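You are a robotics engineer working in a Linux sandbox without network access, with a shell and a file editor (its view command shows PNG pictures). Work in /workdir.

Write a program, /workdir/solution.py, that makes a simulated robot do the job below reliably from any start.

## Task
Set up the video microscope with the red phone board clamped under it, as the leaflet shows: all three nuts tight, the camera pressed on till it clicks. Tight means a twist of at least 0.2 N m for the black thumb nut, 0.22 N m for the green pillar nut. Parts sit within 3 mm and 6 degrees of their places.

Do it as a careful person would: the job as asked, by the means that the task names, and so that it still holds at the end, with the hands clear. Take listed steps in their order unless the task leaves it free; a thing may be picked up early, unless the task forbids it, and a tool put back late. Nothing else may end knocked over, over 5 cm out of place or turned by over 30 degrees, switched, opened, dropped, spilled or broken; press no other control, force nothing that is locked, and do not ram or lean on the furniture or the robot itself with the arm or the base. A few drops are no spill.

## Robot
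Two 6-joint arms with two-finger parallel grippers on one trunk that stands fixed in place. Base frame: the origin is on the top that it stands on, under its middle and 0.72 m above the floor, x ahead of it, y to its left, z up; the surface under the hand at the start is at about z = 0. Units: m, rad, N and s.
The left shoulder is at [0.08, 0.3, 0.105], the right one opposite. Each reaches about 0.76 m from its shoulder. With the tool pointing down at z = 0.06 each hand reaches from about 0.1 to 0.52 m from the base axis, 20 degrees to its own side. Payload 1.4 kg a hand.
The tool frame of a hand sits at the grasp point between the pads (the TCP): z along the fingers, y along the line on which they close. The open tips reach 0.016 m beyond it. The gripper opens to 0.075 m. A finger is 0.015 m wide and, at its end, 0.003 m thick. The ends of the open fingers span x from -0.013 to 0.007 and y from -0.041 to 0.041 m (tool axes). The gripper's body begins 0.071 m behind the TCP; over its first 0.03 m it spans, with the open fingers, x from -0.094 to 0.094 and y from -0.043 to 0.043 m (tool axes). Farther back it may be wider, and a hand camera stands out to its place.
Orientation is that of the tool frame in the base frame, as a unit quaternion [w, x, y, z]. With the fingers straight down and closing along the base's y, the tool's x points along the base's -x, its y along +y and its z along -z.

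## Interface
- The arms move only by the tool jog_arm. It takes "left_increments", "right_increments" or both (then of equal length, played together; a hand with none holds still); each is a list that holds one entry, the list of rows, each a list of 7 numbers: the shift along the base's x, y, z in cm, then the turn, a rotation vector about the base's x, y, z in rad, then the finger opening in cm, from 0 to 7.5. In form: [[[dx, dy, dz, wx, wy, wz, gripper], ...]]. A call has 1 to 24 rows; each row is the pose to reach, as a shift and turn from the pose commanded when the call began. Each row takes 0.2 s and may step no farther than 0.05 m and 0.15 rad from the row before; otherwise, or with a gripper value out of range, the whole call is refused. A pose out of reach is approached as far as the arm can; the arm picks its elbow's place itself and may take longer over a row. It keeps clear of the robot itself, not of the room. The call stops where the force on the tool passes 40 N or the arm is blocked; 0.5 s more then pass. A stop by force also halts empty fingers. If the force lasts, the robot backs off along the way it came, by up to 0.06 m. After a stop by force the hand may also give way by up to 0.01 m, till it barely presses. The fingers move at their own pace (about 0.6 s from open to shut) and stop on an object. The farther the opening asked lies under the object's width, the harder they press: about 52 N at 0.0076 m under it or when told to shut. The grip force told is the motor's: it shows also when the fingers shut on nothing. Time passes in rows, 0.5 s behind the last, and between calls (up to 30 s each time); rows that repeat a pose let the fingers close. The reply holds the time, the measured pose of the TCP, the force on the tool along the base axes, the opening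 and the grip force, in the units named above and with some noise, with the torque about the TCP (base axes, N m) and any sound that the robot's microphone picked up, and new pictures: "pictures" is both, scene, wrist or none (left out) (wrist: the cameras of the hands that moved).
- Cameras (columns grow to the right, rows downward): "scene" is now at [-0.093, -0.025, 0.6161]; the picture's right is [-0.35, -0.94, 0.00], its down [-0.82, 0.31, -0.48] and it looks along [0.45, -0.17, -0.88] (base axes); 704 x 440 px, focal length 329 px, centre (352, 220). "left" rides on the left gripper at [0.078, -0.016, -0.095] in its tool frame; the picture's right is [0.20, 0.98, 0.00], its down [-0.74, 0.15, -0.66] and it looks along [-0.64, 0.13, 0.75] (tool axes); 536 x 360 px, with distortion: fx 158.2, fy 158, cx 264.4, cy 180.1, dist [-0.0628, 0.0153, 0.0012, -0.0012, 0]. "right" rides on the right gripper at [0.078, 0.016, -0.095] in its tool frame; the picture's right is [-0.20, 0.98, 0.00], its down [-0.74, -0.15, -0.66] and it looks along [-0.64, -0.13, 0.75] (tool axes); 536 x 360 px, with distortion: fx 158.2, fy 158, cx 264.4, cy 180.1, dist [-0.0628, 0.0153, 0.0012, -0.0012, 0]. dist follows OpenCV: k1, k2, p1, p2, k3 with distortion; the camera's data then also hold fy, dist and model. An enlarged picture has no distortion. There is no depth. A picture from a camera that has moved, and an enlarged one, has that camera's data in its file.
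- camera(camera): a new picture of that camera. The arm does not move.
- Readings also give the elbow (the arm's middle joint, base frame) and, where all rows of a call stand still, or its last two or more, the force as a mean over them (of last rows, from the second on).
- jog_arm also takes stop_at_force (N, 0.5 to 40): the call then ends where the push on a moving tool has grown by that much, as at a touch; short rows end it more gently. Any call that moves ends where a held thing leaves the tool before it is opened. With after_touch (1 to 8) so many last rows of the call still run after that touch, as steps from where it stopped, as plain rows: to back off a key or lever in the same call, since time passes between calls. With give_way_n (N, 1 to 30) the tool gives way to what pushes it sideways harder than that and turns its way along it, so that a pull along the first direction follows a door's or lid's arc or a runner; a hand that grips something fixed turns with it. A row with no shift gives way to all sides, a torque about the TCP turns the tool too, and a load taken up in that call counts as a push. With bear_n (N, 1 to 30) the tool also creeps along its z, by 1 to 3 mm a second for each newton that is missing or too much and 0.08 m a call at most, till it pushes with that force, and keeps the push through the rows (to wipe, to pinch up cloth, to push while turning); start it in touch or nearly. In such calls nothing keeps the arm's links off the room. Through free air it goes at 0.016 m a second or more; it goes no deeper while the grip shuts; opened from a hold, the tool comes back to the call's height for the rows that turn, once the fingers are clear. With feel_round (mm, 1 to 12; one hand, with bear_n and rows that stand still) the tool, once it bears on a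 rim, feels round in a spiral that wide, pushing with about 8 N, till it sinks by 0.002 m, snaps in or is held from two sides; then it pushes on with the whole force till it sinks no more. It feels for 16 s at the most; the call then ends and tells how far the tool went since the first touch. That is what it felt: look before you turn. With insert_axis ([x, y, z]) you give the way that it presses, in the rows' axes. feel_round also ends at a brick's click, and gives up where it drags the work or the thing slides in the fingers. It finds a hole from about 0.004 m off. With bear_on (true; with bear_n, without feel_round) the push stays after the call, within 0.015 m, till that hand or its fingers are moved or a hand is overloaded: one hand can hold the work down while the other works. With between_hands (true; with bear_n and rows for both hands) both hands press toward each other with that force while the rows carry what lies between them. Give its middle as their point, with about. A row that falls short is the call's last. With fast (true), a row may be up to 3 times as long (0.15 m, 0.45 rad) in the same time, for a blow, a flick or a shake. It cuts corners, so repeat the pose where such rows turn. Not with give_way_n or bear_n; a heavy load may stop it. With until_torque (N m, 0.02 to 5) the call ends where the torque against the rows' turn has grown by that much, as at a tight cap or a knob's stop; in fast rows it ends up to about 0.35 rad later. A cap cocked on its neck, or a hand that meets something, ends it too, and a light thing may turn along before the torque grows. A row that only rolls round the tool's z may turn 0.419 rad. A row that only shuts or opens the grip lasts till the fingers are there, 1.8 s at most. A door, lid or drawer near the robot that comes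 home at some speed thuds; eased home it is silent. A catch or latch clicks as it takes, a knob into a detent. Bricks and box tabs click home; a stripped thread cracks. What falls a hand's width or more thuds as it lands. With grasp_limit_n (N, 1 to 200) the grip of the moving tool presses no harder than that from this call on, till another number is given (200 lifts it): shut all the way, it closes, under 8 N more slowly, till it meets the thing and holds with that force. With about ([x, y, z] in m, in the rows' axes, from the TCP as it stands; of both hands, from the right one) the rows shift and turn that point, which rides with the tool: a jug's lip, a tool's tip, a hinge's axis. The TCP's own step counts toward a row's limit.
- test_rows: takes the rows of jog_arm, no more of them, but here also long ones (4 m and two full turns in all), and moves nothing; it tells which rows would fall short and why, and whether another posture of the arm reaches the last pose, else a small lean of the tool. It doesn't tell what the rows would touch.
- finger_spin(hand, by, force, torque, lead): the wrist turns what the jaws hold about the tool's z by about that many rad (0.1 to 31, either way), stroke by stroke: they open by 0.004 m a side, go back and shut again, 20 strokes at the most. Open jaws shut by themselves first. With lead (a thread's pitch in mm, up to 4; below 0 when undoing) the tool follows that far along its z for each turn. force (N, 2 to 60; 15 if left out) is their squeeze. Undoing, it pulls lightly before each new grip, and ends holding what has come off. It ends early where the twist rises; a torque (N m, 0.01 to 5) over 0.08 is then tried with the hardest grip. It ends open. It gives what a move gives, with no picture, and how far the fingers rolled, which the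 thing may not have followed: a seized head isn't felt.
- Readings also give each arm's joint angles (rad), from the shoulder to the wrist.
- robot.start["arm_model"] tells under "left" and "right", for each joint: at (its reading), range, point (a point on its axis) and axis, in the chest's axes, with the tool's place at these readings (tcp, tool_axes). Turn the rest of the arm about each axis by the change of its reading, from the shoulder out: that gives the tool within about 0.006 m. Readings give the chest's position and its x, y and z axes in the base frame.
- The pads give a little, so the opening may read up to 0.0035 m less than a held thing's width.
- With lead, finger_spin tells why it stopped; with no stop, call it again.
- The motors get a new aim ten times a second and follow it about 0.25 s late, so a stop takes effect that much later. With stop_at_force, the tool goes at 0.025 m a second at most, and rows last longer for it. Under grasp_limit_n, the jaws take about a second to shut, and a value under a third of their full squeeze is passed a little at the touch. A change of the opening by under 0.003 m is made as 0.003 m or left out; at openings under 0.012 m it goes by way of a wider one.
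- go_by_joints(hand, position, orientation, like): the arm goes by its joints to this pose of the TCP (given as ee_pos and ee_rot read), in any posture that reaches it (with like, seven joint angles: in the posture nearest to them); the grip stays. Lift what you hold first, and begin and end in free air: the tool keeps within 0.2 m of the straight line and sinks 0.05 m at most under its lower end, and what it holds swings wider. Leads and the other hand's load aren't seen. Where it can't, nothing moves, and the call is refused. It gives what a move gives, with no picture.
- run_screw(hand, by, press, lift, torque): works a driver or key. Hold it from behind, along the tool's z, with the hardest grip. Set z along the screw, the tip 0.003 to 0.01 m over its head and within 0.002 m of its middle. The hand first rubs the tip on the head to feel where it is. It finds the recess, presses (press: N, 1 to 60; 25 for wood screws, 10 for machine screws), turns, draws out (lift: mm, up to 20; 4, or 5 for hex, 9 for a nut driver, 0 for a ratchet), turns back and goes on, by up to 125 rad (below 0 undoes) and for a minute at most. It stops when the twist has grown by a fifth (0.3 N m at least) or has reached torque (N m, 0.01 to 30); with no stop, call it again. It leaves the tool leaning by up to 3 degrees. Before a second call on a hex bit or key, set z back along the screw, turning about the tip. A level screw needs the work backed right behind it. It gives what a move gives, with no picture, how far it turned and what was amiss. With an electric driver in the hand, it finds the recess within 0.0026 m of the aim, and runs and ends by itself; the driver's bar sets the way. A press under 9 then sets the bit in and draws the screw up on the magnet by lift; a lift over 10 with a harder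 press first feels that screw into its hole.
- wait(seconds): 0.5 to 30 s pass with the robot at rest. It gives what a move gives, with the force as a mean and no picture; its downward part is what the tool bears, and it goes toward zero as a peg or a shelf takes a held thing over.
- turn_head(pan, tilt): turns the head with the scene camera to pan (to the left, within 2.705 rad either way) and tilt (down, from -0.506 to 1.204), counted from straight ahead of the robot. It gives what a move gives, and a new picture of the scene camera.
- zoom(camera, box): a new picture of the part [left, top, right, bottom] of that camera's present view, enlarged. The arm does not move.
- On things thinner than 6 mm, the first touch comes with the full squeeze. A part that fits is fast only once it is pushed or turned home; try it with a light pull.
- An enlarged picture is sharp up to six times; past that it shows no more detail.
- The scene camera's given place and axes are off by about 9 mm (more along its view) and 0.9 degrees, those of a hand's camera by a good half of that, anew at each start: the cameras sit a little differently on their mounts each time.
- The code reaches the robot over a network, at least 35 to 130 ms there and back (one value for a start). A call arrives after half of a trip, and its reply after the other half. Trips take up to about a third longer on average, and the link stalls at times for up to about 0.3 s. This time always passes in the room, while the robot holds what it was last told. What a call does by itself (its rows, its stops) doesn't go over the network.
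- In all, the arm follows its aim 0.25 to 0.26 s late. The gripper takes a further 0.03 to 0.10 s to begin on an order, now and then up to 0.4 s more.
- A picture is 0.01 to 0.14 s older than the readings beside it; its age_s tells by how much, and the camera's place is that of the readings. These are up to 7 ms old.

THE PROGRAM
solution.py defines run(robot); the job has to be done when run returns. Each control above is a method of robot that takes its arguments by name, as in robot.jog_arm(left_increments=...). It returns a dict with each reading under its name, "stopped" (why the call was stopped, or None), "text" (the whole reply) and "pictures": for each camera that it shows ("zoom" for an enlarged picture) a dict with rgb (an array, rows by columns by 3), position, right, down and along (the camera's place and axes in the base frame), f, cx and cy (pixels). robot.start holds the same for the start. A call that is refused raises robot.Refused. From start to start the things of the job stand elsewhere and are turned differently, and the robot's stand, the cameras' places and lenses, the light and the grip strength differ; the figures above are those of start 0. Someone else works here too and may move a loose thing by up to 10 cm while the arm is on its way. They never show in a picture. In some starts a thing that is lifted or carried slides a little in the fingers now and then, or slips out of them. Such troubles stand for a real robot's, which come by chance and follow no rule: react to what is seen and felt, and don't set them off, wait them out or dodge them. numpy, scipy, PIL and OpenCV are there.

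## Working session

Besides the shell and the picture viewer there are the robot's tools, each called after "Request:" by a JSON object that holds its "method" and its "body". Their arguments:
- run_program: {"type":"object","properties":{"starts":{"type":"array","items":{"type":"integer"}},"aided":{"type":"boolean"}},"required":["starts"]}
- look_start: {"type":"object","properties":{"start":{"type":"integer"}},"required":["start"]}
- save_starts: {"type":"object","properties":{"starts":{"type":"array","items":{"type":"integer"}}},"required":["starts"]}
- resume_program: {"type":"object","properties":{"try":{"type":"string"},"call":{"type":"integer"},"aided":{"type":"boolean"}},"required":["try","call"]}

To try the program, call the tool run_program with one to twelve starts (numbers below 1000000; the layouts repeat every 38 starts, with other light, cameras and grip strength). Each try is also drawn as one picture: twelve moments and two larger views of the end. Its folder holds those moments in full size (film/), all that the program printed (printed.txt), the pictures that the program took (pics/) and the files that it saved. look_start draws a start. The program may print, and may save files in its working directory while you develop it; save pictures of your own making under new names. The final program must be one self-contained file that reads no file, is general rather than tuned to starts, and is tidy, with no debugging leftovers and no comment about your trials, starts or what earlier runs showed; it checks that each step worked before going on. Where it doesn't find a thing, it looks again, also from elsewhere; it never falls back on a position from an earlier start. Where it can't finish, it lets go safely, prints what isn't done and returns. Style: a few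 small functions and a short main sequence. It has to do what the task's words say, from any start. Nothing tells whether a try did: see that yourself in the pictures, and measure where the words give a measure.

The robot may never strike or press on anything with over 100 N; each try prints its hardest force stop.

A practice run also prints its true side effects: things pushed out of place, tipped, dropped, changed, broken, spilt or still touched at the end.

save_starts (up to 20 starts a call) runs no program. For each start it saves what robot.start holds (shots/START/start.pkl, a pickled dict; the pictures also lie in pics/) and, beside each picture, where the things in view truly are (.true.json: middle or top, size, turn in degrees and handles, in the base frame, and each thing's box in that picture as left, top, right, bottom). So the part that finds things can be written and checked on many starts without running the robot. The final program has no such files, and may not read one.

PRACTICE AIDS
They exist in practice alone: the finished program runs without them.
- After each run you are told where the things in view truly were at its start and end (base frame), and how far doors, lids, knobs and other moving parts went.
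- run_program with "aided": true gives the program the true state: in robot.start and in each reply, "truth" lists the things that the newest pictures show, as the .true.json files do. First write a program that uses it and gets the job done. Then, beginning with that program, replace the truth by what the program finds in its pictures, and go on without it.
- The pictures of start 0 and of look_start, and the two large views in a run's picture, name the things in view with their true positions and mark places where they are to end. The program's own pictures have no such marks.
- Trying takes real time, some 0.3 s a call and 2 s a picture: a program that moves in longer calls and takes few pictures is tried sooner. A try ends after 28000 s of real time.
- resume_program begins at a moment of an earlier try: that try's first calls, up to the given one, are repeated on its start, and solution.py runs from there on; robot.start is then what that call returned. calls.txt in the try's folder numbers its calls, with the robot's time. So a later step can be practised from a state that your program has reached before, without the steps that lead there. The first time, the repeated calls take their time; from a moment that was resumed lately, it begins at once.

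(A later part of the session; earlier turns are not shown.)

```bash
cd /workdir; cat dev/src/60_bench.py dev/src/70_plan.py
```

```text
# ---------------------------------------------------------------- the bench: things, looking and finding a way

ROUND = 24                                        # the symmetry given to round things
ON_TABLE = spread((25, 25, 0.1), (0.001, 0.001, 0.2))
MODEL_ERROR = spread(0.12, 0.003)


class Thing(Frame):
    """Something with a shape. It lies at height rest till it is moved, and looks the same after each 1/symmetry turn."""

    def __init__(self, belief, name, shape, symmetry=1, rest=0.0):
        super().__init__(belief, None, pose(), spread(0, 0))
        self.name, self.shape, self.symmetry, self.rest = name, shape, symmetry, rest
        self.found = self.mapped = self.seated = False

    @property
    def middle(self):
        return apply(self.T, self.shape.middle)

    @property
    def corners(self):
        return apply(self.T, self.shape.corners)

    def turns(self):
        return [pose(R=rz(2 * PI * k / self.symmetry)) for k in range(self.symmetry)]


class Clutter:
    """How far points are from whatever else stands about: all that could lie behind pixels which don't show bare mat."""
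    CELL, CORNER, COUNT = 10.0, np.array([-400.0, -1100.0, 0.0]), (140, 220, 72)

    def __init__(self, surveys):
        floor = np.stack(np.meshgrid(*map(np.arange, self.COUNT[:2]), 0, indexing='ij'), -1)[:, :, 0] * self.CELL + self.CORNER
        free, mat = np.zeros((*floor.shape[:2], 30), bool), np.zeros(floor.shape[:2], bool)
        for survey in surveys:
            survey.camera.recall(survey.view)
            bare = cv2.morphologyEx(survey.mat.astype(np.uint8), cv2.MORPH_OPEN, np.ones((7, 7))) > 0
            clear = cv2.morphologyEx((bare | survey.covered).astype(np.uint8), cv2.MORPH_CLOSE, np.ones((5, 5))) > 0
            for level in reversed(range(free.shape[2])):
                pixels = survey.view.project(floor + UP * level * self.CELL)
                inside = survey.view.inside(pixels)
                free[..., level] |= inside & (survey.lookup(clear, pixels) | survey.lookup(survey.robot, pixels) & (floor[..., 0] < 150))
            mat |= inside & survey.lookup(bare, pixels)
        labels, _ = ndimage.label(ndimage.binary_opening(mat))
        rows = np.argwhere(labels == np.bincount(labels[labels > 0]).argmax())
        table = cv2.fillConvexPoly(np.zeros(mat.shape, np.uint8), cv2.convexHull(np.r_[rows, rows * (0, 1)][:, ::-1].astype(np.int32)), 1)
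        height = np.where(free.any(2), np.minimum((free.argmax(2) + 1) // 2, 8), self.COUNT[2])
        height[floor[..., 0] < 20] = 0
        self.set_heights(ndimage.median_filter(np.where(table, height, self.COUNT[2]), 2))

    def set_heights(self, height):
        self.height, self.room = height, np.full(self.COUNT, np.inf, np.float32)
        for level in np.unique(height[height > 0]):
            aside, above = ndimage.distance_transform_edt(height < level), np.maximum(np.arange(self.COUNT[2]) - level + 1, 0)
            self.room = np.minimum(self.room, self.CELL * np.hypot(aside[..., None], above, dtype=np.float32))

    def distance(self, points):
        return ndimage.map_coordinates(self.room, ((points - self.CORNER) / self.CELL).T, order=1, mode='nearest')


class Bench:
    def __init__(self, robot):
        self.robot, self.belief = robot, Belief()
        self.arms = [Arm(robot, self.belief, hand) for hand in SIDE]
        self.head = Head(robot, self.belief)
        self.things, self.surveys, self.clutter, self.chance = [], [], None, np.random.default_rng(0)
        self.jaws, self.stand = Thing(self.belief, 'fingers', None), self.add(Thing(self.belief, 'stand', STAND))

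    def add(self, thing):
        self.things.append(thing)
        return thing

    def scene(self, *without):
        return [(thing.shape, thing.T) for thing in self.things if thing.found and thing not in without]

    def robot_bodies(self):
        return [body for arm in self.arms for body in arm.bodies(arm.q)] + [MAST]

    def see(self, view, camera, thing, slack=None, least=0.45, others=None):
        """Fits the thing to the view and learns from that; tells whether it is there. slack is how far it may have slipped."""
        view.T = camera.T
        if others is None:
            others = self.scene(thing) + (self.robot_bodies() if camera is self.head else camera.parent.bodies(camera.parent.q)[:1])
        doubt = thing.doubt(camera) + MODEL_ERROR
        fit = locate(view, thing.shape, thing.T, doubt, others)
        if slack is not None and fit.score < 0.85:
            axes = both(np.eye(3) if thing.parent is None else thing.parent.T[:3, :3])
            far = locate(view, thing.shape, thing.T, doubt + axes @ slack @ axes.T, others)
            if far.score > max(fit.score + 0.15, 0.6) and far.count > max(0.5 * fit.count, 20):
                thing.loosen(slack)
                fit = far
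        return fit.count >= 12 and fit.score >= least and self.learn(camera, thing, fit)

    def learn(self, camera, thing, fit):
        """Takes in a fit, allowing for a model that is a little off, most of all in the distance that its size tells."""
        carry, sight = lever(fit.T[:3, 3] - fit.middle), np.r_[fit.middle - camera.T[:3, 3], 0, 0, 0] * 0.12 / thing.shape.radius
        soften = np.linalg.inv(np.eye(6) + fit.info @ (carry @ MODEL_ERROR @ carry.T + np.outer(sight, sight)))
        self.belief.observe(thing.slope(camera), soften @ fit.info, soften @ (fit.pull + fit.info @ gap(thing.T, fit.T)))
        return True

    def look(self, camera, things, slack=None, points=None):
        """Takes one picture of the things and gives those that it shows. The last of them may have slipped by slack."""
        points = np.concatenate([thing.corners for thing in things]) if points is None else points
        if camera is self.head:
            camera.face(points.mean(0))
        view = camera.zoom(points, 8.0 if slack is None else 16.0)
        return [thing for thing in things if self.see(view, camera, thing, slack if thing is things[-1] else None)]

    def clearance(self, arm, path, opening, load=None, without=()):
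        """The least room round the arm, and round a load (points in the tool frame), at each of these joint angles."""
        balls = np.array([arm.balls(q, opening) for q in path])
        if load is not None:
            balls = np.concatenate([balls, [np.c_[apply(fk(arm.hand, q), load), np.zeros(len(load))] for q in path]], 1)
        radius = balls[..., 3] + np.minimum(0.3 * balls[..., 3], 5)
        room = np.minimum(balls[..., 2] + 6, self.clutter.distance(balls[..., :3].reshape(-1, 3)).reshape(radius.shape) + 6) - radius
        other = self.arms[arm is self.arms[0]]
        for bodies, extra in ((self.scene(*without), 0), ([*other.bodies(PARKED), arm.bodies(PARKED)[-1], MAST], 6)):
            for shape, T in bodies:
                local = apply(inv(T), balls[..., :3])
                near = ((local > shape.lo - radius[..., None] - 40) & (local < shape.hi + radius[..., None] + 40)).all(-1)
                room[near] = np.minimum(room[near], shape.distance(local[near]) - radius[near] - extra)
        for k, q in enumerate(path):
            upper = apply(inv(pose(links(arm.hand, q)[0], rz(q[0]) @ ry(q[1]))), balls[k, 6:, :3])
            room[k, 6:] = np.minimum(room[k, 6:], UPPER_LINK.distance(upper) - radius[k, 6:] - 6)
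        return np.minimum(room.min(1), 40)

    def travel(self, arm, q):
        """Takes the arm to those joint angles, with the other one out of the way."""
        self.park(self.arms[arm is self.arms[0]])
        self.swing(arm, q)

    def park(self, arm):
        if np.abs(arm.q - PARKED).max() > 0.15:
            self.swing(arm, PARKED)

    def swing(self, arm, q):
        for _ in range(3):
            try:
                return arm.swing(*Route(self, arm, q).find())
            except Stopped as stop:
                print(f'The {arm.hand} arm was held up: {stop}')
        raise Trouble(f'the {arm.hand} arm does not get through')


class Route:
    """The search for a way along which an arm, with what it holds, can swing to a goal."""

    def __init__(self, bench, arm, goal):
        self.bench, self.arm, self.ends = bench, arm, [arm.target, goal]
        self.load = None if arm.held is None else apply(arm.held.local, arm.held.shape.points[::len(arm.held.shape.points) // 70])
        self.chance, self.checked, self.ample = bench.chance, {}, 22
        self.tight = self.room(self.ends) - 2

    def room(self, path):
        arm = self.arm
        room = self.bench.clearance(arm, path, arm.width if arm.held else max(arm.width, arm.opening), self.load, [arm.held])
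        return np.where([arm.nimble(q) for q in path], room, np.minimum(room, 0))

    def tips(self, path):
        return np.array([fk(self.arm.hand, q)[:3, 3] for q in path])

    def free(self, path):
        """Where there is room enough; near its ends the way may be as tight as they are."""
        away = np.linalg.norm(self.tips(path)[:, None] - self.tips(self.ends), axis=2)
        return self.room(path) > np.minimum((self.tight + self.ample / 150 * away).min(1), self.ample)

    def climb(self, q):
        """Short steps from q toward ever more room."""
        steps = []
        for _ in range(10):
            J = jacobian(self.arm.hand, q) * np.array([[1], [1], [1], [160], [160], [160]])
            tries = q + (unit(self.chance.normal(size=(40, 6)) + (0, 0, 1, 0, 0, 0)) * 22) @ J @ np.linalg.inv(J.T @ J + 900 * np.eye(6))
            room = self.room(tries)
            q = tries[room.argmax()]
            steps.append(q)
            if room.max() > 34:
                break
        return steps

    def shortest(self, nodes):
        """The shortest chain of nodes from the first to the second with all its links free, or None."""
        spots = np.c_[np.array(nodes) * (60, 60, 60, 60, 60, 40), self.tips(nodes)]
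        cost = np.linalg.norm(spots[:, None] - spots, axis=2) ** 1.05 + 40
        while True:
            for (a, b), free in self.checked.items():
                cost[a, b] = cost[b, a] = cost[a, b] if free else np.inf
            before, chain = dijkstra(cost, indices=1, return_predecessors=True)[1], [0]
            if before[0] < 0:
                return None
            while chain[-1] != 1:
                chain.append(before[chain[-1]])
            for link in zip(chain, chain[1:]):
                if link not in self.checked:
                    self.checked[link] = self.free(joint_steps(self.arm.hand, nodes[link[0]], nodes[link[1]], 12.0, 0.1)).all()
                if not self.checked[link]:
                    break
            else:
                return [nodes[k] for k in chain[1:]]

    def find(self):
        nodes = list(self.ends)
        for attempt, self.ample in enumerate((22, 22, 22, 15, 15, 10, 10)):
            stops, self.checked = [], {link: free for link, free in self.checked.items() if free or attempt not in (3, 5)}
            for end in self.ends:
                steps = self.climb(end)
                tucked = np.r_[steps[-1][0], -0.45, 1.2, 1.2, 0, steps[-1][5]]
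                stops += steps + [steps[-1] + share * (tucked - steps[-1]) - (0, rise, 0, 0, 0, 0) + self.chance.normal(0, 0.1 * attempt, 6)
                                  for share in (0, 0.2, 0.45, 0.9) for rise in (0, 0.15, 0.35) if share or rise]
            nodes += [q for q, free in zip(stops, self.free(stops)) if free]
            way = self.shortest(nodes)
            if way:
                return way
        raise Trouble('there is no clear way for the arm')


# ---------------------------------------------------------------- choosing a hand and a grasp

TILTS = np.radians([-30, -20, -10, 0, 10, 20, 30, 40, 50, 60])
PAD = np.array([(x, 0, z) for x in np.linspace(-7, 7, 8) for z in np.linspace(-8, TIP, 17)])
STANDOFF = 32.0                                   # how far the hand stays back before and after a grasp


@dataclass(frozen=True)
class Pinch:
    """Where a part can be held: between faces that far apart across a level direction, with the tips down to low."""
    width: float
    low: float
    high: float
    across: float = 0.0
    at: tuple = (0.0, 0.0)
    cost: float = 0.0
    squeeze: float = FULL_SQUEEZE

    def tool(self, side, tilt):
        """The tool's pose in the part's frame; its fingers lean by tilt about the line on which they close."""
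        R = rz(self.across + side * PI / 2) @ ry(PI - tilt)
        pad = PAD @ R.T
        bottom = pad[:, 2].min()
        middle = pad[pad[:, 2] - bottom < self.high - self.low].mean(0)
        return pose((self.at[0] - middle[0], self.at[1] - middle[1], self.low - bottom), R)


@dataclass
class Seat:
    """Where a part belongs on a host. It first meets its guide entry mm higher, and may be let go below let_go mm."""
    host: Thing
    local: np.ndarray
    entry: float
    let_go: float = 0.0
    twist: float = 0.0
    click: bool = False

    @property
    def T(self):
        return self.local if self.host is None else self.host.T @ self.local


class Part(Thing):
    def __init__(self, belief, name, shape, symmetry, pinches, seat, rest=0.0):
        super().__init__(belief, name, shape, symmetry, rest)
        self.pinches, self.seat, self.loose = pinches, seat, bool(seat.twist or seat.click)
        self.plan, self.failed, self.origin = None, [], None

    @property
    def miss(self):
        """Its offset from its seat."""
        return self.T[:3, 3] - self.seat.T[:3, 3]

    @property
    def engaged(self):
        """Whether it is well on its guide."""
        return norm(self.miss[:2]) < 5 and -5 < self.miss[2] < self.seat.entry - 3


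@dataclass
class Plan:
    arm: Arm
    pinch: Pinch
    grasp: np.ndarray                             # the tool's pose in the part's frame
    cost: float
    pick_turn: np.ndarray = None                  # which of the part's like sides faces the hand, where it lies
    seat_turn: np.ndarray = None                  # and on its seat
    drop: float = 0.0                             # how far above the seat the hand has to let go
    sweep: float = 0.0                            # how far it can turn a nut clockwise from there
    stopover: np.ndarray = None                   # where on the table the part is to go instead

    def like(self, other):
        return self.arm is other.arm and self.pinch is other.pinch and norm(gap(self.grasp, other.grasp)[3:]) < 0.2


def backed(T, distance):
    return T @ pose((0, 0, -distance))


def strain(bench, arm, poses, opening, without=()):
    """A cost for taking the tool through these poses; infinite if it can't be done."""
    path = [arm.solve(T) for T in poses]
    if any(q is None for q in path):
        return np.inf
    room = bench.clearance(arm, [ik(arm.hand, lifted(T, 2.0)) if T[2, 3] < 60 else q for T, q in zip(poses, path)], opening, without=without).min()
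    leeway, stretch = min(arm.leeway(q) for q in path), min(q[2] for q in path)
    if room < 0.5:
        return np.inf
    return max(0, 1 - room / 6) + max(0, 1 - leeway / 0.15) + max(0, 0.9 - stretch) + 0.2 * abs(path[0][4]) + 0.05 * abs(path[0][5])


def pick_cost(bench, part, T, plan, without=()):
    tool = T @ plan.grasp
    poses = [tool, backed(tool, STANDOFF / 2), backed(tool, STANDOFF), lifted(tool, STANDOFF)]
    return strain(bench, plan.arm, poses, plan.pinch.width + 13, without)


def seat_cost(bench, part, seat, T, plan):
    """A cost for setting the part down at T from above, and the height at which it has to be let go."""
    tool, opening = T @ plan.grasp, plan.pinch.width + 8
    entering = strain(bench, plan.arm, [lifted(tool, seat.entry + rise) for rise in (0, 14)], opening, [part])
    for drop in np.arange(0, seat.let_go + 0.1, 12) if entering < np.inf else ():
        low = lifted(tool, drop)
        cost = strain(bench, plan.arm, [low, backed(low, STANDOFF), lifted(tool, (drop + seat.entry) / 2)], opening, [part])
        if cost < np.inf:
            return max(entering, cost) + 0.012 * drop, drop
    return np.inf, 0.0


def grasps(bench, part, tilts):
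    """Ways to hold the part; upright ones are liked better, and those that went wrong before less."""
    plans = [Plan(arm, pinch, pinch.tool(side, tilt), pinch.cost + (0.5 * tilt if tilt > 0 else -2 * tilt))
             for arm, pinch, side, tilt in product(bench.arms, part.pinches, (1, -1)[:1 + part.symmetry % 2], tilts)]
    return [replace(plan, cost=plan.cost + 0.6 * sum(map(plan.like, part.failed))) for plan in plans]


def seatings(bench, part, seat):
    """All ways to hold the part that let a hand set it on that seat, the best first."""
    plans = []
    for plan in grasps(bench, part, TILTS):
        costs, drops = np.array([seat_cost(bench, part, seat, seat.T @ turn, plan) for turn in part.turns()]).T
        best, cost = costs.argmin(), costs.min()
        if seat.twist:
            cost, best, steps = min((costs[np.arange(k - n, k + 1)].mean() + 4 / n, k, n) for k in range(ROUND) for n in range(2, 9))
            plan.sweep = steps * 2 * PI / ROUND
        plan.seat_turn, plan.drop = part.turns()[best], drops[best]
        plan.cost += cost
        if cost < np.inf:
            plans.append(plan)
    return sorted(plans, key=lambda plan: plan.cost)


def best_pick(bench, part, plans):
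    """The best of these plans for the part as it lies, or None."""
    best = None
    for plan in plans:
        if best and plan.cost > best.cost:
            break
        for turn in part.turns():
            cost = plan.cost + pick_cost(bench, part, part.T @ turn, plan)
            if cost < (best.cost if best else np.inf):
                best = replace(plan, cost=cost, pick_turn=turn)
    return best


def free_spots(bench, part):
    """Poses for the part on open table, the handiest first."""
    grid = np.array([(x, y, 10.0) for x in range(140, 520, 20) for y in range(-420, 421, 20)])
    room = bench.clutter.distance(grid)
    for shape, T in bench.scene(part) + [arm.bodies(PARKED)[-1] for arm in bench.arms] + [MAST]:
        room = np.minimum(room, shape.distance(apply(inv(T), grid)))
    room -= norm((part.shape.hi - part.shape.lo)[:2]) / 2
    merit, places = np.minimum(room, 45) - 0.06 * np.linalg.norm(grid - (280, 0, 0), axis=1), []
    for k in np.argsort(-merit):
        if room[k] > 10 and all(norm(grid[k] - place) > 70 for place in places):
            places.append(grid[k])
    turns = np.arange(0, 2 * PI / part.symmetry - 0.01, PI / 6)
    return [pose((x, y, 0), rz(turn)) @ pose(-part.shape.middle * (1, 1, 0)) for x, y, _ in places[:14] for turn in turns]


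def setting_down(bench, part, T, plans):
    """The best of these plans for setting the part down at T."""
    return min((replace(plan, cost=plan.cost + pick_cost(bench, part, T @ turn, plan, [part]), seat_turn=turn)
                for plan in plans for turn in part.turns()[::max(part.symmetry // 8, 1)]), key=lambda plan: plan.cost)


def stopover(bench, part, plans, most):
    """A plan to move the part to where one of these plans can take it on, all for less than most; or None."""
    firsts = [best_pick(bench, part, [plan]) for plan in grasps(bench, part, TILTS[3:8:2])]
    firsts, best = sorted(filter(None, firsts), key=lambda plan: plan.cost)[:6], None
    plans = [plan for arm in bench.arms for plan in [p for p in plans if p.arm is arm][:3]]
    for T in free_spots(bench, part) if firsts else ():
        onward = setting_down(bench, part, T, plans).cost
        if onward < most:
            first = setting_down(bench, part, T, firsts)
            if onward + first.cost / 4 < most:
                most, best = onward + first.cost / 4, replace(first, stopover=T)
    return best


def choose(bench, part):
    """How to take the part and where to: to its seat or, if it lies badly for that, to a better place first."""
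    plans = seatings(bench, part, part.seat)
    if not plans:
        raise Trouble(f'no hand can reach the place of the {part.name}')
    if part.loose and part.engaged:
        return replace(plans[0], pick_turn=pose(R=rz(yaw_of(part.seat.T @ plans[0].seat_turn) - yaw_of(part.T))))
    direct = best_pick(bench, part, plans)
    cost = direct.cost if direct else np.inf
    detour = stopover(bench, part, plans, cost - 1.2) if cost > plans[0].cost + 1.6 and part.shape is not BOARD else None
    if not (direct or detour):
        raise Trouble(f'no hand can take the {part.name} as it lies')
    return detour or direct


def kit(bench):
    """The parts in the order of the leaflet."""
    def part(name, shape, symmetry, pinches, host, place, entry, let_go=0.0, turn=0.0, rest=0.0, **fastening):
        seat = Seat(host, pose(place, rz(turn)), entry, let_go, **fastening)
        return bench.add(Part(bench.belief, name, shape, symmetry, pinches, seat, rest))

    def on_pillar(name, shape, symmetry, pinches, z):
        return part(name, shape, symmetry, pinches, stand, (PILLAR_X, 0, z), PILLAR_TOP - z, max(150 - z, 0))

    def by_ring(width, high):
        return [Pinch(width, 2, high, across, (-PILLAR_X, 0), 1.2) for across in np.radians([45, 67, 90, 113, 135])]

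    stand = bench.stand
    cradle = part('teal cradle', CRADLE, 2, [Pinch(56, 0.6, 5, squeeze=9)], stand, (0, 0, 16), 5)
    part('red phone board', BOARD, 1, [Pinch(40, -1.5, 1.7)], cradle, (0, 0, 5), 2, rest=8)
    sides = ('left', STUD_Y, 0), ('right', -STUD_Y, PI)
    for side, y, turn in sides:
        part(f'{side} gold clamp', CLAMP, 1, [Pinch(20, 1, 8), Pinch(49, 2, 8, PI / 2, (0, -0.5), 0.3)], stand, (0, y, 22.6), STUD_TOP - 22.6, turn=turn)
    for side, y, _ in sides:
        part(f'{side} thumb nut', THUMB_NUT, ROUND, [Pinch(26.2, 5, 15)], stand, (0, y, 30.6), STUD_TOP - 35.6, twist=0.2)
    on_pillar('long spacer', LONG_SPACER, 4, [Pinch(30, 37, 55), Pinch(30, 10, 55)], 16)
    on_pillar('ring lamp', LAMP, 1, [Pinch(30, 4, 22, PI / 2), *by_ring(58, 16)], 71)
    on_pillar('orange spacer', SHORT_SPACER, 4, [Pinch(30, 3, 20)], 93)
    focus = on_pillar('focus arm', FOCUS_ARM, 1, [Pinch(30, 22, 40, PI / 2, (3, 0)), *by_ring(52, 18)], 113)
    bracket = on_pillar('monitor bracket', BRACKET, 1, [Pinch(30, 2, 24), Pinch(20.8, 2, 24, 0, (0, -45), 0.4)], 153)
    part('washer', WASHER, ROUND, [Pinch(32, 0.4, 5)], stand, (PILLAR_X, 0, 177), PILLAR_TOP - 177)
    part('green nut', PILLAR_NUT, ROUND, [Pinch(34.2, 5, 15)], stand, (PILLAR_X, 0, 182), PILLAR_TOP - 187, twist=0.22)
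    lens = part('zoom lens', LENS, ROUND, [Pinch(44, 44, 66)], focus, (-PILLAR_X, 0, -17), 35)
    part('blue camera', CAMERA, ROUND, [Pinch(44, 8, 36)], lens, (0, 0, 75.5), 10.5, click=True)
    part('monitor', MONITOR, 1, [Pinch(14, low, 78, 0, (0, y), 0.004 * abs(y)) for low in (55, 24) for y in (0, 35, -35)],
         bracket, (0, -84.3, 5), 19, rest=4)
    return bench.things[1:]
```

```bash
cd /workdir; cat dev/src/85_skills.py dev/src/90_main.py
```

```text
# ---------------------------------------------------------------- picking and placing

THREAD = 6.5                                      # how high over its seat a nut meets the thread
TAPS = 24                                         # how often a part that catches is tried again
NUDGED = spread((12, 12, 0.3), (0.003, 0.003, 0.2))


def in_hand(part, slide):
    """The doubt about a held part that may have slid that far between the fingers."""
    carry = lever(part.local[:3, 3])
    return carry @ spread((slide, 0.2, slide), (0.006, 0.025 * slide, 0.006)) @ carry.T


def over(part, goal, height):
    """The tool's pose that holds the part that high over its goal."""
    return lifted(goal, height) @ inv(part.local)


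def look_at_held(bench, part, camera, marks=(), points=None):
    return bench.look(camera, [*marks, part], in_hand(part, 8.0), points)


def take_hold(part, plan):
    """Shuts the fingers on the part, which centres it between them."""
    arm = plan.arm
    arm.grip(0, plan.pinch.squeeze)
    if abs(arm.width + 1.5 - plan.pinch.width) > 3.5:
        raise Trouble(f'the fingers did not shut on the {part.name}')
    x, _, z, _, pitch, _ = gap(pose(), inv(part.T @ plan.grasp) @ arm.T)
    part.put(arm, arm.T @ inv(plan.grasp @ pose((x, 0, z), ry(pitch))), spread(0, 0))
    part.loosen(in_hand(part, 0.8))
    arm.held, arm.held_width, arm.clicked = part, arm.width, False


def fetch(bench, part, plan):
    """Goes to the part, makes sure of it from close by, and takes hold of it."""
    arm = plan.arm
    part.local = part.local @ plan.pick_turn
    part.origin = part.T
    arm.opening = min(plan.pinch.width + 13, WIDE_OPEN)
    bench.travel(arm, ik(arm.hand, backed(part.T @ plan.grasp, STANDOFF)))
    for distance in (14, 0):
        part.loosen(spread((1, 1, 0), (0, 0, 0.02)))
        part.found = bool(bench.look(arm.camera, [part], NUDGED))
        if not part.found or norm(gap(part.origin @ plan.grasp, part.T @ plan.grasp)[:3]) > 12:
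            raise Trouble(f'the {part.name} is not where it was')
        arm.settle(backed(part.T @ plan.grasp, distance), np.array([1.5, 1.5, 0.8]) + distance)
    part.origin = part.T
    take_hold(part, plan)


def lift(bench, part):
    """Raises the held part clear of the table, or of its guide, and looks how it hangs."""
    arm, by_seat = part.parent, norm(part.miss[:2]) < 8
    rise = part.seat.entry + 14 - part.miss[2] if by_seat else STANDOFF + part.rest - part.T[2, 3]
    while rise > 0 and arm.solve(lifted(arm.aimed, rise)) is None:
        rise -= 2
    arm.line(lifted(arm.aimed, max(rise, 0)), 8.0)
    part.loosen(in_hand(part, 0.8))
    for camera in (arm.camera, bench.head):
        look_at_held(bench, part, camera)


def watch(bench, part):
    """Looks at the held part and what it is to go on, from the hand and from the head."""
    spot, arm = part.seat.T[:3, 3] + UP * part.seat.entry, part.parent
    marks = [t for t in bench.things if t is bench.stand or t.seated and t.shape.distance(apply(inv(t.T), spot[None]))[0] < 45]
    bench.stand.loosen(spread((0.1, 0.1, 0), (0, 0, 0.001)))
    bench.look(arm.camera, [bench.stand])
    part.loosen(in_hand(part, 0.8))
    near = np.r_[part.corners, spot + np.array([(x, y, -min(spot[2] - 10, 45)) for x in (-20, 20) for y in (-20, 20)])]
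    for camera in (arm.camera, bench.head):
        look_at_held(bench, part, camera, marks, near)


def allow_for_slide(bench, part, plan):
    """Makes sure that the hand has room at the seat with the part as it now hangs."""
    actual = replace(plan, grasp=inv(part.local))
    if norm(gap(plan.grasp, actual.grasp) * (1, 1, 1, 50, 50, 50)) > 6:
        cost, plan.drop = seat_cost(bench, part, part.seat, part.seat.T @ plan.seat_turn, actual)
        if cost == np.inf:
            raise Trouble(f'the {part.name} has slid too far in the fingers')


def carry(bench, part, plan):
    """Brings the held part close over its seat."""
    arm, seat = plan.arm, part.seat
    allow_for_slide(bench, part, plan)
    stops = [ik(arm.hand, over(part, seat.T @ plan.seat_turn, seat.entry + rise)) for rise in (26, 20, 14, 8)]
    stops = [q for q in stops if q is not None and arm.nimble(q)]
    if not stops:
        raise Trouble(f'the {part.name} cannot be held over its place')
    bench.travel(arm, stops[0])
    watch(bench, part)
    allow_for_slide(bench, part, plan)
    arm.settle(over(part, seat.T @ plan.seat_turn, seat.entry + 6), 1.5)
    watch(bench, part)


def sink(part, goal, level, end):
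    """Lets the part down from 4 mm over level, in short steps at first; gives its height when it has arrived or caught."""
    arm, aim = part.parent, level + 4
    trim = np.zeros(3)
    while True:
        miss = gap(goal, part.T)
        if miss[2] < end or miss[2] > aim + 3.3:
            return miss[2]
        if miss[2] > level > part.seat.entry - 3:
            trim[:2] -= 0.4 * miss[:2]
        aim = aim - 1.5 if miss[2] > level - 3 else miss[2] - 15
        arm.line(over(part, pose(trim) @ goal, max(aim, end - 6)), 2.5)


def lower(bench, part, plan):
    """Lets the part down onto its seat. Where it catches, it is raised and tried again close by."""
    arm, seat, level = plan.arm, part.seat, part.seat.entry
    for tap in range(TAPS):
        tips = apply(inv(part.local), fingers(round(arm.width)).corners)[:, 2].min()
        end = THREAD if seat.twist else 3.0 if seat.click else max(plan.drop, -tips)
        end += np.clip(0.4 * (seat.entry - end), 0.8, 2.5)
        stray = 0.27 * math.sqrt(tap)
        goal = pose(stray * rz(2.4 * tap)[:, 0]) @ seat.T @ plan.seat_turn @ pose(R=rz(stray * math.sin(1.7 * tap) / 70))
        arm.settle(over(part, goal, level + 4), np.array([1.2, 1.2, 2.0]) if level > seat.entry - 3 else 9)
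        if tap % 3 == 1:
            watch(bench, part)
        height = sink(part, goal, level, end)
        if height < end:
            return arm.line(over(part, goal, end - (2 if plan.drop else 5)), 2.5)
        level = min(height + 0.5, seat.entry + 2)
    raise Trouble(f'the {part.name} does not go down')


def screw_down(part, plan):
    """Turns a nut clockwise, stroke by stroke, till two strokes running have ended against its twist."""
    arm, goal, tight = plan.arm, part.seat.T @ plan.seat_turn, 0
    shares = np.linspace(0, 1, int(plan.sweep / 0.13) + 2)
    arc = [ik(arm.hand, lifted(goal, THREAD / 2 + 1 - 2 * share) @ pose(R=rz(-plan.sweep * share)) @ plan.grasp) for share in shares]
    for _ in range(int(2.5 * THREAD * 2 * PI / plan.sweep)):
        arm.opening = plan.pinch.width + 9
        reached = np.argmin([norm(q - arm.q) for q in arc])
        arm.send([arm.target, *joint_steps(arm.hand, arm.q, arc[reached], 10.0, 0.1)[1:-1], *arc[reached::-1]])
        arm.opening = 0
        try:
            arm.send([arm.target, *arc[1:]], until_torque=part.seat.twist + 0.1)
            tight = 0
        except Stopped as stop:
            tight = tight + 1 if 'torque' in str(stop) else 0
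        part.put(arm, lifted(goal, THREAD / 2), spread(1.0, 0.01))
        if tight == 2:
            part.loose = False
            return
    raise Trouble(f'the {part.name} does not come tight')


def press_on(part, plan):
    """Pushes the part straight down, harder and harder, till it clicks."""
    arm, goal = plan.arm, part.seat.T @ plan.seat_turn
    for force in range(4, 39, 2):
        T = over(part, goal, part.miss[2])
        arm.send(joint_steps(arm.hand, arm.target, arm.pushing(T, part.middle, force), 8.0, 0.05)[1:])
        if arm.clicked:
            return
    raise Trouble(f'the {part.name} does not click')


def let_go(part, host):
    """Opens the fingers and draws them back."""
    arm = part.parent
    arm.relax()
    arm.held = None
    part.attach(host)
    part.loose &= not (part.seat.click and arm.clicked)
    arm.grip(part.plan.pinch.width + 8)
    arm.line(backed(arm.aimed, STANDOFF), 8.0)


def touchdown(bench, part, plan):
    """The tool's pose at which the part as it now hangs meets the table at its stopover, level if that can be done."""
    goal = plan.stopover @ plan.seat_turn
    level = pick_cost(bench, part, goal, replace(plan, grasp=inv(part.local)), [part]) < np.inf
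    tool = goal @ (inv(part.local) if level else plan.grasp)
    return lifted(tool, goal[2, 3] - apply(tool @ part.local, part.shape.corners)[:, 2].min())


def set_down(bench, part, plan):
    """Carries the held part to its stopover and leaves it there."""
    arm = plan.arm
    bench.travel(arm, ik(arm.hand, lifted(touchdown(bench, part, plan), STANDOFF)))
    look_at_held(bench, part, arm.camera)
    tool = touchdown(bench, part, plan)
    arm.line(lifted(tool, 6), 8.0)
    arm.line(lifted(tool, -5), 2.5)
    part.rest = plan.stopover[2, 3]
    let_go(part, None)
    part.put(None, pose((*part.T[:2, 3], part.rest), rz(yaw_of(part.T))), spread((2, 2, 0.1), (0.001, 0.001, 0.04)))


def vantages(bench, arm, point):
    """Leaves the hand where it is, then takes it out of the way, then to other places from which it sees the point."""
    yield
    bench.park(arm)
    yield
    for q in outlooks(bench, arm, point)[:9:4]:
        bench.travel(arm, q)
        yield


def check(bench, part):
    """Looks whether the part sits on its seat, from elsewhere too if it does not show at once."""
    seat, plan = part.seat, part.plan
    part.put(seat.host, lifted(seat.T @ plan.seat_turn, plan.drop / 3), spread((0.6, 0.6, 1 + plan.drop / 3), 0.015))
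    slack, part.found = spread((2, 2, 1 + seat.entry / 3), 0.05), True
    for _ in vantages(bench, plan.arm, part.middle):
        if [camera for camera in (plan.arm.camera, bench.head) if part in bench.look(camera, [seat.host, part], slack)]:
            miss = gap(seat.T @ plan.seat_turn, part.T)
            part.loose |= bool(seat.twist) and miss[2] > 2.5
            part.seated = norm(miss[:3]) < 2.5 and norm(miss[3:]) < 0.08 and not part.loose
            return
    part.found = False


# ---------------------------------------------------------------- the job

def deliver(bench, part, plan):
    """Brings the held part to its seat, fastens it and lets go."""
    if not (part.loose and part.engaged):
        lift(bench, part)
        carry(bench, part, plan)
        lower(bench, part, plan)
    if part.seat.twist:
        screw_down(part, plan)
    if part.seat.click:
        press_on(part, plan)
    let_go(part, part.seat.host)
    check(bench, part)


def advance(bench, part):
    """Takes the part to its seat or, if it lies badly for that, to a handier place."""
    if not part.found:
        find_again(bench, part)
    part.plan = plan = choose(bench, part)
    fetch(bench, part, plan)
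    if plan.stopover is None:
        deliver(bench, part, plan)
    else:
        lift(bench, part)
        set_down(bench, part, plan)


def withdraw(bench, arm):
    """Raises an empty hand over the loose things, as far as there is room."""
    path, room = [], min(bench.clearance(arm, [arm.q], arm.width)[0], 10) - 1
    for rise in np.arange(10, 125 - arm.T[2, 3], 10):
        q = arm.solve(lifted(arm.aimed, rise))
        if q is None or bench.clearance(arm, [q], arm.width)[0] < room:
            break
        path.append(q)
    arm.send(path)


def recover(bench, part):
    """Frees the hand after something went wrong."""
    plan, arm = part.plan, part.plan.arm
    if arm.held and part.engaged:
        let_go(part, part.seat.host)
        check(bench, part)
    elif arm.held:
        lift(bench, part)
        spots = [part.origin] if part.shape is BOARD else free_spots(bench, part)
        set_down(bench, part, min((replace(setting_down(bench, part, T, [plan]), stopover=T) for T in spots), key=lambda p: p.cost))
    else:
        arm.grip(min(plan.pinch.width + 13, WIDE_OPEN))
        if norm(part.miss[:2]) < 15:
            check(bench, part)
        elif not part.found:
            withdraw(bench, arm)


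def install(bench, part):
    """Brings one part to its seat, beginning anew whenever something goes wrong."""
    troubled = False
    for _ in range(9):
        try:
            if troubled and part.plan:
                recover(bench, part)
            if not part.seated:
                advance(bench, part)
            troubled = False
        except Trouble as trouble:
            print(f'{trouble}; trying again')
            troubled = True
            part.failed += [part.plan] if part.plan else []
        if part.seated:
            return
    raise Trouble(f'the {part.name} could not be put in its place')


def finish(bench):
    """Lays down what is still held and takes both hands clear."""
    for arm in bench.arms:
        try:
            if arm.held:
                recover(bench, arm.held)
            bench.park(arm)
        except Trouble as trouble:
            print(f'The {arm.hand} hand is not clear: {trouble}')


def run(robot):
    bench = Bench(robot)
    parts = kit(bench)
    try:
        for arm in bench.arms:
            rise(arm)
        survey_table(bench)
        if not bench.stand.found:
            find_again(bench, bench.stand)
        calibrate(bench)
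        for part in parts:
            install(bench, part)
    except Trouble as trouble:
        print(f'Stopped: {trouble}. Not in place:', ', '.join(part.name for part in parts if not part.seated))
    finish(bench)
```

```bash
cd /workdir; cat dev/src/80_survey.py; cat dev/t_plan.py; cat dev/t_why.py; cat dev/exp/main1.py; cat dev/go.py
```

```text
# ---------------------------------------------------------------- getting to know the bench

SURE, DOUBTFUL = 0.42, 0.2                        # merits of a sighting


def rise(arm):
    """Takes a hand from where it starts up and back over its own foot."""
    (x, y, _), path, T = arm.T[:3, 3], [], arm.T
    for height, tilt in ((135, 0.05), (175, 0.2), (220, 0.38), (290, 0.65)):
        start, T = T, pose((x, y, height), ry(PI - tilt))
        path += arm.along(T, start=start)
    arm.send(path)
    arm.swing(PARKED)


def mark(thing, surveys):
    for survey in surveys:
        survey.camera.recall(survey.view)
        survey.explain(thing.shape, thing.T)


def sight(bench, thing, survey):
    """The best fit of the thing in a wide view, as it would lie on the table, with its merit."""
    survey.camera.recall(survey.view)
    return *survey.find(thing.shape, pose((0, 0, thing.rest)), thing.symmetry, bench.scene(thing) + survey.bodies), survey


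def adopt(bench, thing, fit, survey):
    """Takes the thing to be where the fit says; if it is new, it and its holder are entered in the first surveys."""
    survey.camera.recall(survey.view)
    thing.put(None, pose((*fit.T[:2, 3], thing.rest), rz(yaw_of(fit.T))), ON_TABLE)
    thing.found = bench.learn(survey.camera, thing, fit)
    if not thing.mapped:
        for other in bench.surveys:
            other.camera.recall(other.view)
            if other is not survey and survey in bench.surveys:
                bench.see(other.view, other.camera, thing, least=0.6)
        thing.mapped = True
        mark(thing, bench.surveys)
        if thing.rest:
            holder = bench.add(Thing(bench.belief, 'holder', HOLDER if thing.shape is MONITOR else BLOCK, 2))
            holder.put(thing, lifted(thing.T, -thing.rest), spread(0.5, 0.005))
            holder.attach(None)
            holder.found = True
            mark(holder, bench.surveys)


def survey_table(bench):
    """Looks for the stand and all parts, the coloured and the large ones first, and maps what else stands about."""
    bench.surveys = [Survey(bench.head, bench.head.mosaic(pan, TABLE_GRID), bench.robot_bodies()) for pan in (0.5, -0.6)]
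    for thing in sorted(bench.things, key=lambda t: (t is not bench.stand, np.ptp(t.shape.solids[0].colour) < 60, -t.shape.radius)):
        merit, *find = max((sight(bench, thing, survey) for survey in bench.surveys), key=lambda find: find[0])
        if merit > SURE:
            adopt(bench, thing, *find)
    bench.clutter = Clutter(bench.surveys)


def see_fingers(bench, arm):
    """Learns how the hand's camera sits from a picture of the fingers."""
    jaws = bench.jaws
    jaws.shape = fingers(round(arm.width, 1))
    jaws.put(arm, arm.T, spread(0.1, 0.001))
    return bench.see(arm.camera.zoom(jaws.corners[jaws.shape.corners[:, 2] > -50]), arm.camera, jaws, least=0.35, others=[])


def outlooks(bench, arm, point):
    """Joint angles, all in free air, at which the hand's camera has the point before it; the nearest first."""
    choices = []
    for q in bench.chance.uniform((-1.7, -0.5, 0.6, -0.2, -0.6, -1.2), (1.7, 1.0, 2.2, 1.3, 0.6, 1.2), (6000, 6)):
        T = fk(arm.hand, q)
        x, y, z = apply(inv(T @ arm.camera.local), point)
        if 110 < T[2, 3] < 260 and T[2, 2] < -0.5 and abs(x) < 0.7 * z and abs(y) < 0.45 * z and arm.nimble(q):
            choices.append((norm((x, y, z)), q))
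    choices = [q for _, q in sorted(choices, key=lambda choice: choice[0])[:150]]
    return [q for q in choices if bench.clearance(arm, [q], WIDE_OPEN)[0] > 38][:40]


def calibrate(bench):
    """Learns where the hands and cameras truly are, from unlike views of the stand and of the fingers."""
    bench.look(bench.head, [bench.stand])
    for arm in bench.arms:
        see_fingers(bench, arm)
        choices, visited = outlooks(bench, arm, bench.stand.middle), []
        for _ in choices[:4]:
            visited.append(max(choices, key=lambda q: min((norm(q - other) for other in visited), default=0)))
            bench.travel(arm, visited[-1])
            bench.look(arm.camera, [bench.stand])
            see_fingers(bench, arm)
    bench.clutter = Clutter(bench.surveys)


def in_sight(bench, arm, q, points):
    """Which of the points nothing hides from the hand's camera at those joint angles."""
    eye = (fk(arm.hand, q) @ arm.camera.local)[:3, 3]
    return cast(bench.scene() + arm.bodies(q)[:1], eye, unit(points - eye))[0] > np.linalg.norm(points - eye, axis=1)


def peer(bench, interest):
    """A hand's view of the patch of table that is of most interest; what it shows is of no more interest after."""
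    near = np.linalg.norm(TABLE_GRID[interest > 0, None] - TABLE_GRID[interest > 0], axis=2) < 70
    rows = np.flatnonzero(interest)[near[np.argmax(near @ interest[interest > 0])]]
    points, options = TABLE_GRID[rows] + 5 * UP, []
    for arm in bench.arms:
        for q in outlooks(bench, arm, points.mean(0)):
            shown = in_sight(bench, arm, q, points)
            options.append((shown @ interest[rows] / (300 + norm(fk(arm.hand, q)[:3, 3] - points.mean(0))), arm, q, shown))
    interest[rows] /= 2
    if options:
        _, arm, q, shown = max(options, key=lambda option: option[0])
        interest[rows[shown]] = 0
        arm.opening = WIDE_OPEN
        bench.travel(arm, q)
        yield Survey(arm.camera, arm.camera.zoom(points, 50), bench.robot_bodies())


def wide_views(bench, place, interest):
    """Ever more views of the table: round that place, then all over, then into the places that stay of interest."""
    head, way = bench.head, place - bench.head.T[:3, 3]
    near = TABLE_GRID[np.linalg.norm((TABLE_GRID - place)[:, :2], axis=1) < 150]
    for arm in bench.arms:
        if len(near) and arm.T[2, 3] < 300:
            yield Survey(arm.camera, arm.camera.zoom(near), bench.robot_bodies())
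        bench.park(arm)
    for pan, points in ((math.atan2(way[1], way[0]), near), (0.7, TABLE_GRID), (-0.8, TABLE_GRID)):
        yield Survey(head, head.mosaic(pan, points), bench.robot_bodies())
    for _ in range(10):
        if interest.any():
            yield from peer(bench, interest)


def find_again(bench, thing):
    """Searches for a thing that was hidden, moved or dropped. What is hidden or doubtful gets a closer look."""
    place = thing.middle if thing.mapped else np.mean([other.middle for other in bench.things if other.found], 0)
    nearness = 1 / (1 + (np.linalg.norm((TABLE_GRID - place)[:, :2], axis=1) / (120 if thing.mapped else 400)) ** 2)
    vacant = np.min([shape.distance(apply(inv(T), TABLE_GRID + 3 * UP)) for shape, T in bench.scene() + bench.robot_bodies()], 0) > 8
    interest = nearness * vacant * (bench.clutter.distance(TABLE_GRID + 100 * UP) > 15) * (TABLE_GRID[:, 0] > 0)
    doubtful = np.zeros(len(TABLE_GRID), bool)
    for survey in wide_views(bench, place, interest):
        for other in bench.things:
            if other.found:
                mark(other, [survey])
        merit, fit, _ = sight(bench, thing, survey)
        if merit > SURE:
            adopt(bench, thing, fit, survey)
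            bench.clutter = Clutter(bench.surveys)
            return
        if survey.camera is bench.head:
            pixels = survey.view.project(TABLE_GRID)
            interest *= doubtful | ~survey.view.inside(pixels) | survey.lookup(survey.covered | survey.robot, pixels)
            if merit > DOUBTFUL:
                there = np.linalg.norm((TABLE_GRID - apply(fit.T, thing.shape.middle))[:, :2], axis=1) < 35
                doubtful, interest[there] = doubtful | there, 8 * merit * nearness[there]
    raise Trouble(f'the {thing.name} is not to be found')
# offline kinematic dry run: t_plan.py N...  (views from runs/035_startN or the newest run of that start; cached in dev/cache)
import sys; ARGS=sys.argv[1:]; __name__='x'
exec(open('/workdir/dev/t_find.py').read())
def state(n):
    f=f'/workdir/dev/cache/{n}.z'
    if not os.path.exists(f):
        b,parts,truth=offline(os.path.dirname(sorted(glob.glob(f'runs/*_start{n}/views.pkl'))[-1])); survey_table(b); del b.head.mosaic
        for p in parts:
            c=[T for k,T in truth if k==key_of(p)]
            if p.found and c:
                T=min(c,key=lambda T:norm(T[:3,3]-p.T[:3,3])); b.belief.observe(p.slope()[:2],np.eye(2)/2,(T[:2,3]-p.T[:2,3])/2)
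        shift=np.zeros(3)
        import json
        for fn in glob.glob(f'/workdir/shots/{n}/pics/*.true.json'): truth+=[truth_pose(t) for t in json.load(open(fn))['things'] if t['name'] in TRUTH]
        for p in parts:
            c=[T for k,T in truth if k==key_of(p) and not any(q.found and key_of(q)==k and norm(q.T[:3,3]-T[:3,3])<35 for q in parts)]
            if not p.found and c: p.put(None,pose(shift)@c[0],spread(1,0.01)); p.found=p.mapped=True; mark(p,b.surveys)
        b.clutter=Clutter(b.surveys); b.robot=None
        for x in (*b.arms,b.head,*[a.camera for a in b.arms]): x.robot=None
        os.chdir('/tmp'); save('c',(b,b.stand,parts)); os.chdir('/workdir'); os.system(f'mv /tmp/ck_c_0.z {f}')
    r=Rob(); r.start=pickle.load(open('/workdir/shots/0/start.pkl','rb')); init=Clutter.__init__
    b,_,parts=restore(r,base64.b64encode(open(f,'rb').read())); Clutter.__init__=init
    for a in b.arms: a.reading=a.aim=PARKED.copy(); a.errors[:]=0
    return b,parts
def dry():
    global sink,screw_down,press_on,print,choose
    def send(s,path,**k):
        for a,c in zip([s.target]+list(path),path):
            g=gap(fk(s.hand,a),fk(s.hand,c))
            if norm(g[:3])>50 or norm(g[3:])>0.15: OUT.append(f'!ROW({norm(g[:3]):.0f},{norm(g[3:]):.2f})')
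        if len(path): s.reading=s.aim=path[-1]-s.offset
        D.rows+=len(path)+3; s.width=s.opening or s.width; s.clicked=True
    def grip(s,o,*a): s.opening=o; s.width=o or D.part.plan.pinch.width-1.5
    Arm.send,Arm.grip,Arm.settle=send,grip,_settle; Bench.look=lambda s,c,things,*a:things
    def sink(part,goal,level,end): part.parent.line(over(part,goal,end-1)); return end-1
    def screw_down(part,plan): part.loose=False
    def print(*a): OUT.append('!'+str(a[0])[:60])
    _c=choose
    def choose(b,p):
        D.part=p; pl=_c(b,p); OUT.append(f"{key_of(p)[:4]} {pl.arm.hand[0]}{p.pinches.index(pl.pinch)} t{math.degrees(math.asin(-pl.grasp[2,0])):.0f}"+(f' d{pl.drop:.0f}' if pl.drop else '')+(f' s{math.degrees(pl.sweep):.0f}' if pl.sweep else '')+(f' c{pl.cost:.1f}' if pl.cost>1.5 else '')+(' VIA' if pl.stopover is not None else '')); return pl
    def check(b,p): p.put(p.seat.host,p.seat.T@p.plan.seat_turn,spread(.3,.003)); p.seated=p.found=True
    globals()['check']=check
if ARGS:
    S=[(n,state(n)) for n in ARGS]; dry(); import builtins
    for n,(b,parts) in S:
        OUT=[]; t0=time.time(); D.rows=0
        for p in parts:
            try:
                if not p.found: OUT.append(key_of(p)+' unknown'); raise Trouble('')
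                install(b,p)
            except Trouble: p.put(p.seat.host,p.seat.T,spread(.3,.003)); p.seated=p.found=True; [setattr(a,'held',None) for a in b.arms]
        out=[o for k,o in enumerate(OUT) if o not in OUT[max(k-2,0):k]]
        builtins.print(n,b.stand.T[:2,3].round(),f'{math.degrees(yaw_of(b.stand.T)):.0f}deg {time.time()-t0:.0f}s rows {D.rows}:',', '.join(out),flush=True)
# why can't part K of start N be taken: t_why.py N:K ...
import sys; A=sys.argv[1:]; sys.argv=['x']
exec(open('/workdir/dev/t_plan.py').read())
from collections import Counter
def blame(b,arm,path,opening,without=()):
    balls=np.array([arm.balls(q,opening) for q in path]); r=balls[...,3]+np.minimum(.3*balls[...,3],5); P=balls[...,:3].reshape(-1,3); r=r.ravel()
    o={'table':P[:,2]+6-r,'clutter':b.clutter.distance(P)+6-r,'foot':arm.bodies(PARKED)[-1][0].distance(apply(inv(arm.bodies(PARKED)[-1][1]),P))-r-6,'mast':MAST[0].distance(apply(inv(MAST[1]),P))-r-6}
    for t in b.things:
        if t.found and t not in without: o[key_of(t) or t.name]=np.minimum(o.get(key_of(t),99),t.shape.distance(apply(inv(t.T),P))-r)
    k=min(o,key=lambda k:o[k].min()); return k,o[k].min(),'ball%d'%(o[k].argmin()%balls.shape[1]),o[k].argmin()//balls.shape[1]
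def top(b,p,R=170):
    c=p.middle; g=np.stack(np.meshgrid(np.linspace(R,-R,340),np.linspace(R,-R,340),indexing='ij'),-1)+c[:2]; P=np.c_[g.reshape(-1,2),np.zeros(340*340)]
    eye=np.r_[c[:2],20000]; _,col,own=cast(b.scene()+[a.bodies(PARKED)[-1] for a in b.arms]+[MAST],eye,unit(P-eye)); h=b.clutter.height[tuple(np.round((P-Clutter.CORNER)/10).astype(int)[:,:2].T)]
    col[h>0]=0.5*col[h>0]+0.5*np.c_[np.minimum(100+h*19,255),0*h,0*h][h>0]; im=col.reshape(340,340,3)[:,:,::-1].astype('u1').copy(); return im
ims=[]
for a in A:
    n,k=a.split(':'); b,parts=state(n); p=parts[int(k)]
    for q in parts[:int(k)]: q.put(q.seat.host,q.seat.T,spread(.3,.003)); q.seated=q.found=True
    res=[]; 
    for pl in grasps(b,p,TILTS):
        for turn in p.turns():
            tool=p.T@turn@pl.grasp; poses=[tool,backed(tool,16),backed(tool,32),lifted(tool,32)]; path=[pl.arm.solve(T) for T in poses]
            if any(q is None for q in path): continue
            path=[ik(pl.arm.hand,lifted(T,2.)) for T in poses]
            res.append((b.clearance(pl.arm,path,pl.pinch.width+13).min(),plan_str(p,pl)[:24],blame(b,pl.arm,path,pl.pinch.width+13)))
    res.sort(key=lambda r:-r[0]); print(a,p.name,p.T[:2,3].round(),round(math.degrees(yaw_of(p.T))),'reachable',len(res),'seatings',sorted({plan_str(p,pl)[:24].replace(' pinch ','').replace(' tilt ','/').split()[0] for pl in seatings(b,p,p.seat)})[:14])
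    for r in res[:2]: print('    %.1f'%r[0],r[1],r[2][0],'%.1f'%r[2][1],*r[2][2:])
    im=top(b,p); cv2.putText(im,a,(4,16),0,0.6,(255,255,255),2); ims.append(im)
while len(ims)%4: ims.append(ims[0]*0)
cv2.imwrite('m.png',np.vstack([np.hstack(ims[k:k+4]) for k in range(0,len(ims),4)]))
def _trace(name,method):
    f=globals()[name]
    def g(*a,**k):
        part=next(x for x in a if isinstance(x,Part)); arm=part.parent; _s=getattr(arm,method); n=D.calls
        def send(*b,**kk):
            try: _s(*b,**kk)
            finally:
                e=gap(part.seat.T,part.T); e[5]=0; e[3:5]=np.cross(UP,part.T[:3,2])[:2]
                if name!='screw_down' or arm.opening==0: L(f'    {name}: off',fmt(e),'aim',gap(arm.T,arm.aimed)[:3].round(1),'F',arm.force,'T',arm.torque if name!='sink' else '',f'w {arm.width:.1f}')
        setattr(arm,method,send)
        try: r=f(*a,**k); L('  ',name.upper(),f'{r:.1f}' if r else '',D.calls-n); return r
        finally: delattr(arm,method)
    globals()[name]=g
_trace('sink','line'); _trace('screw_down','send'); _trace('press_on','send')
_choose=choose
def choose(bench,part):
    t=time.process_time(); plan=_choose(bench,part); L('=====',part.name,plan_str(part,plan),'' if plan.stopover is None else f'STOPOVER {plan.stopover[:2,3]}','from',part.T[:3,3].round(),f'cpu {time.process_time()-t:.0f}'); return plan
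_lift=lift
def lift(bench,part): _lift(bench,part); L('in hand',fmt(gap(inv(part.plan.grasp),part.local)))
_find_again=find_again
def find_again(bench,thing):
    L('SEARCH',thing.name); n=len(VIEWS); _find_again(bench,thing); L('FOUND',thing.name,thing.T[:3,3].round(),'views',len(VIEWS)-n)
def truth_of(bench,part,cam):
    return [t for t in (bench.robot.camera(camera=cam).get('truth',[]) if TRUE else []) if TRUTH.get(t['name'],[0])[0]==key_of(part) and norm(1000*np.array(t['centre'])[:2]-part.middle[:2])<25]
_check=check
def check(bench,part):
    _check(bench,part); L('RESULT',part.name,part.seated,fmt(gap(part.seat.T@part.plan.seat_turn,part.T)),*[f"TRUE {(1000*np.array(t['foot_top_z'])).round()}" for t in truth_of(bench,part,part.plan.arm.hand)])
def print(*a):
    L('TROUBLE',*a,'in',[f.name for f in traceback.extract_tb(sys.exc_info()[2]) if f.name not in ('g','install','advance')]); D.troubles+=1
    if D.troubles>TROUBLES: raise RuntimeError('too many troubles')
D.troubles=0; TRUE=True; TROUBLES=12; TODO=range(16)
def run(robot):
    robot=Spy(robot)
    try:
        if BLOB: bench,stand,parts=restore(robot,BLOB); D.calls=CALL; D.bench=bench
        else:
            D.bench=bench=Bench(robot); parts=kit(bench); stand=bench.stand
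            for a in bench.arms: rise(a)
            survey_table(bench); L('MISSING',[t.name for t in bench.things if not t.found])
            if not stand.found: find_again(bench,stand)
            calibrate(bench); L('STAND',stand.T[:2,3].round(),round(math.degrees(yaw_of(stand.T))))
        for k,part in enumerate(parts):
            if part.seated or k not in TODO: continue
            save(str(k),(bench,stand,parts))
            try: install(bench,part)
            except Trouble:
                if k in (0,6,7,8,9,10) or any(a.held for a in bench.arms): raise
                L('SKIP',part.name)
        save('end',(bench,stand,parts)); finish(bench)
        L('DONE',f'cpu {time.process_time():.0f}',time.strftime('%H:%M:%S'))
    except Exception: L('FAILED',traceback.format_exc()); sys.stdout.write(traceback.format_exc()[-150:])
"""go.py MAIN 'python settings' [checkpoint file]"""
import sys,base64,subprocess,re
t='BLOB=None\n'
if len(sys.argv)>3: t=f"BLOB={base64.b64encode(open(sys.argv[3],'rb').read())!r}\nCALL={re.findall(r'_(\d+)\.z',sys.argv[3])[0]}\n"
open('/tmp/cfg.py','w').write(t+sys.argv[2]+'\n')
open('/tmp/main.py','w').write(open(f'/workdir/dev/exp/{sys.argv[1]}.py').read().replace('exec(MAIN1)',open('/workdir/dev/exp/main1.py').read()))
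subprocess.run(['python3','/workdir/dev/build.py','/workdir/dev/exp/dbg.py','/tmp/main.py','/tmp/cfg.py'])
```

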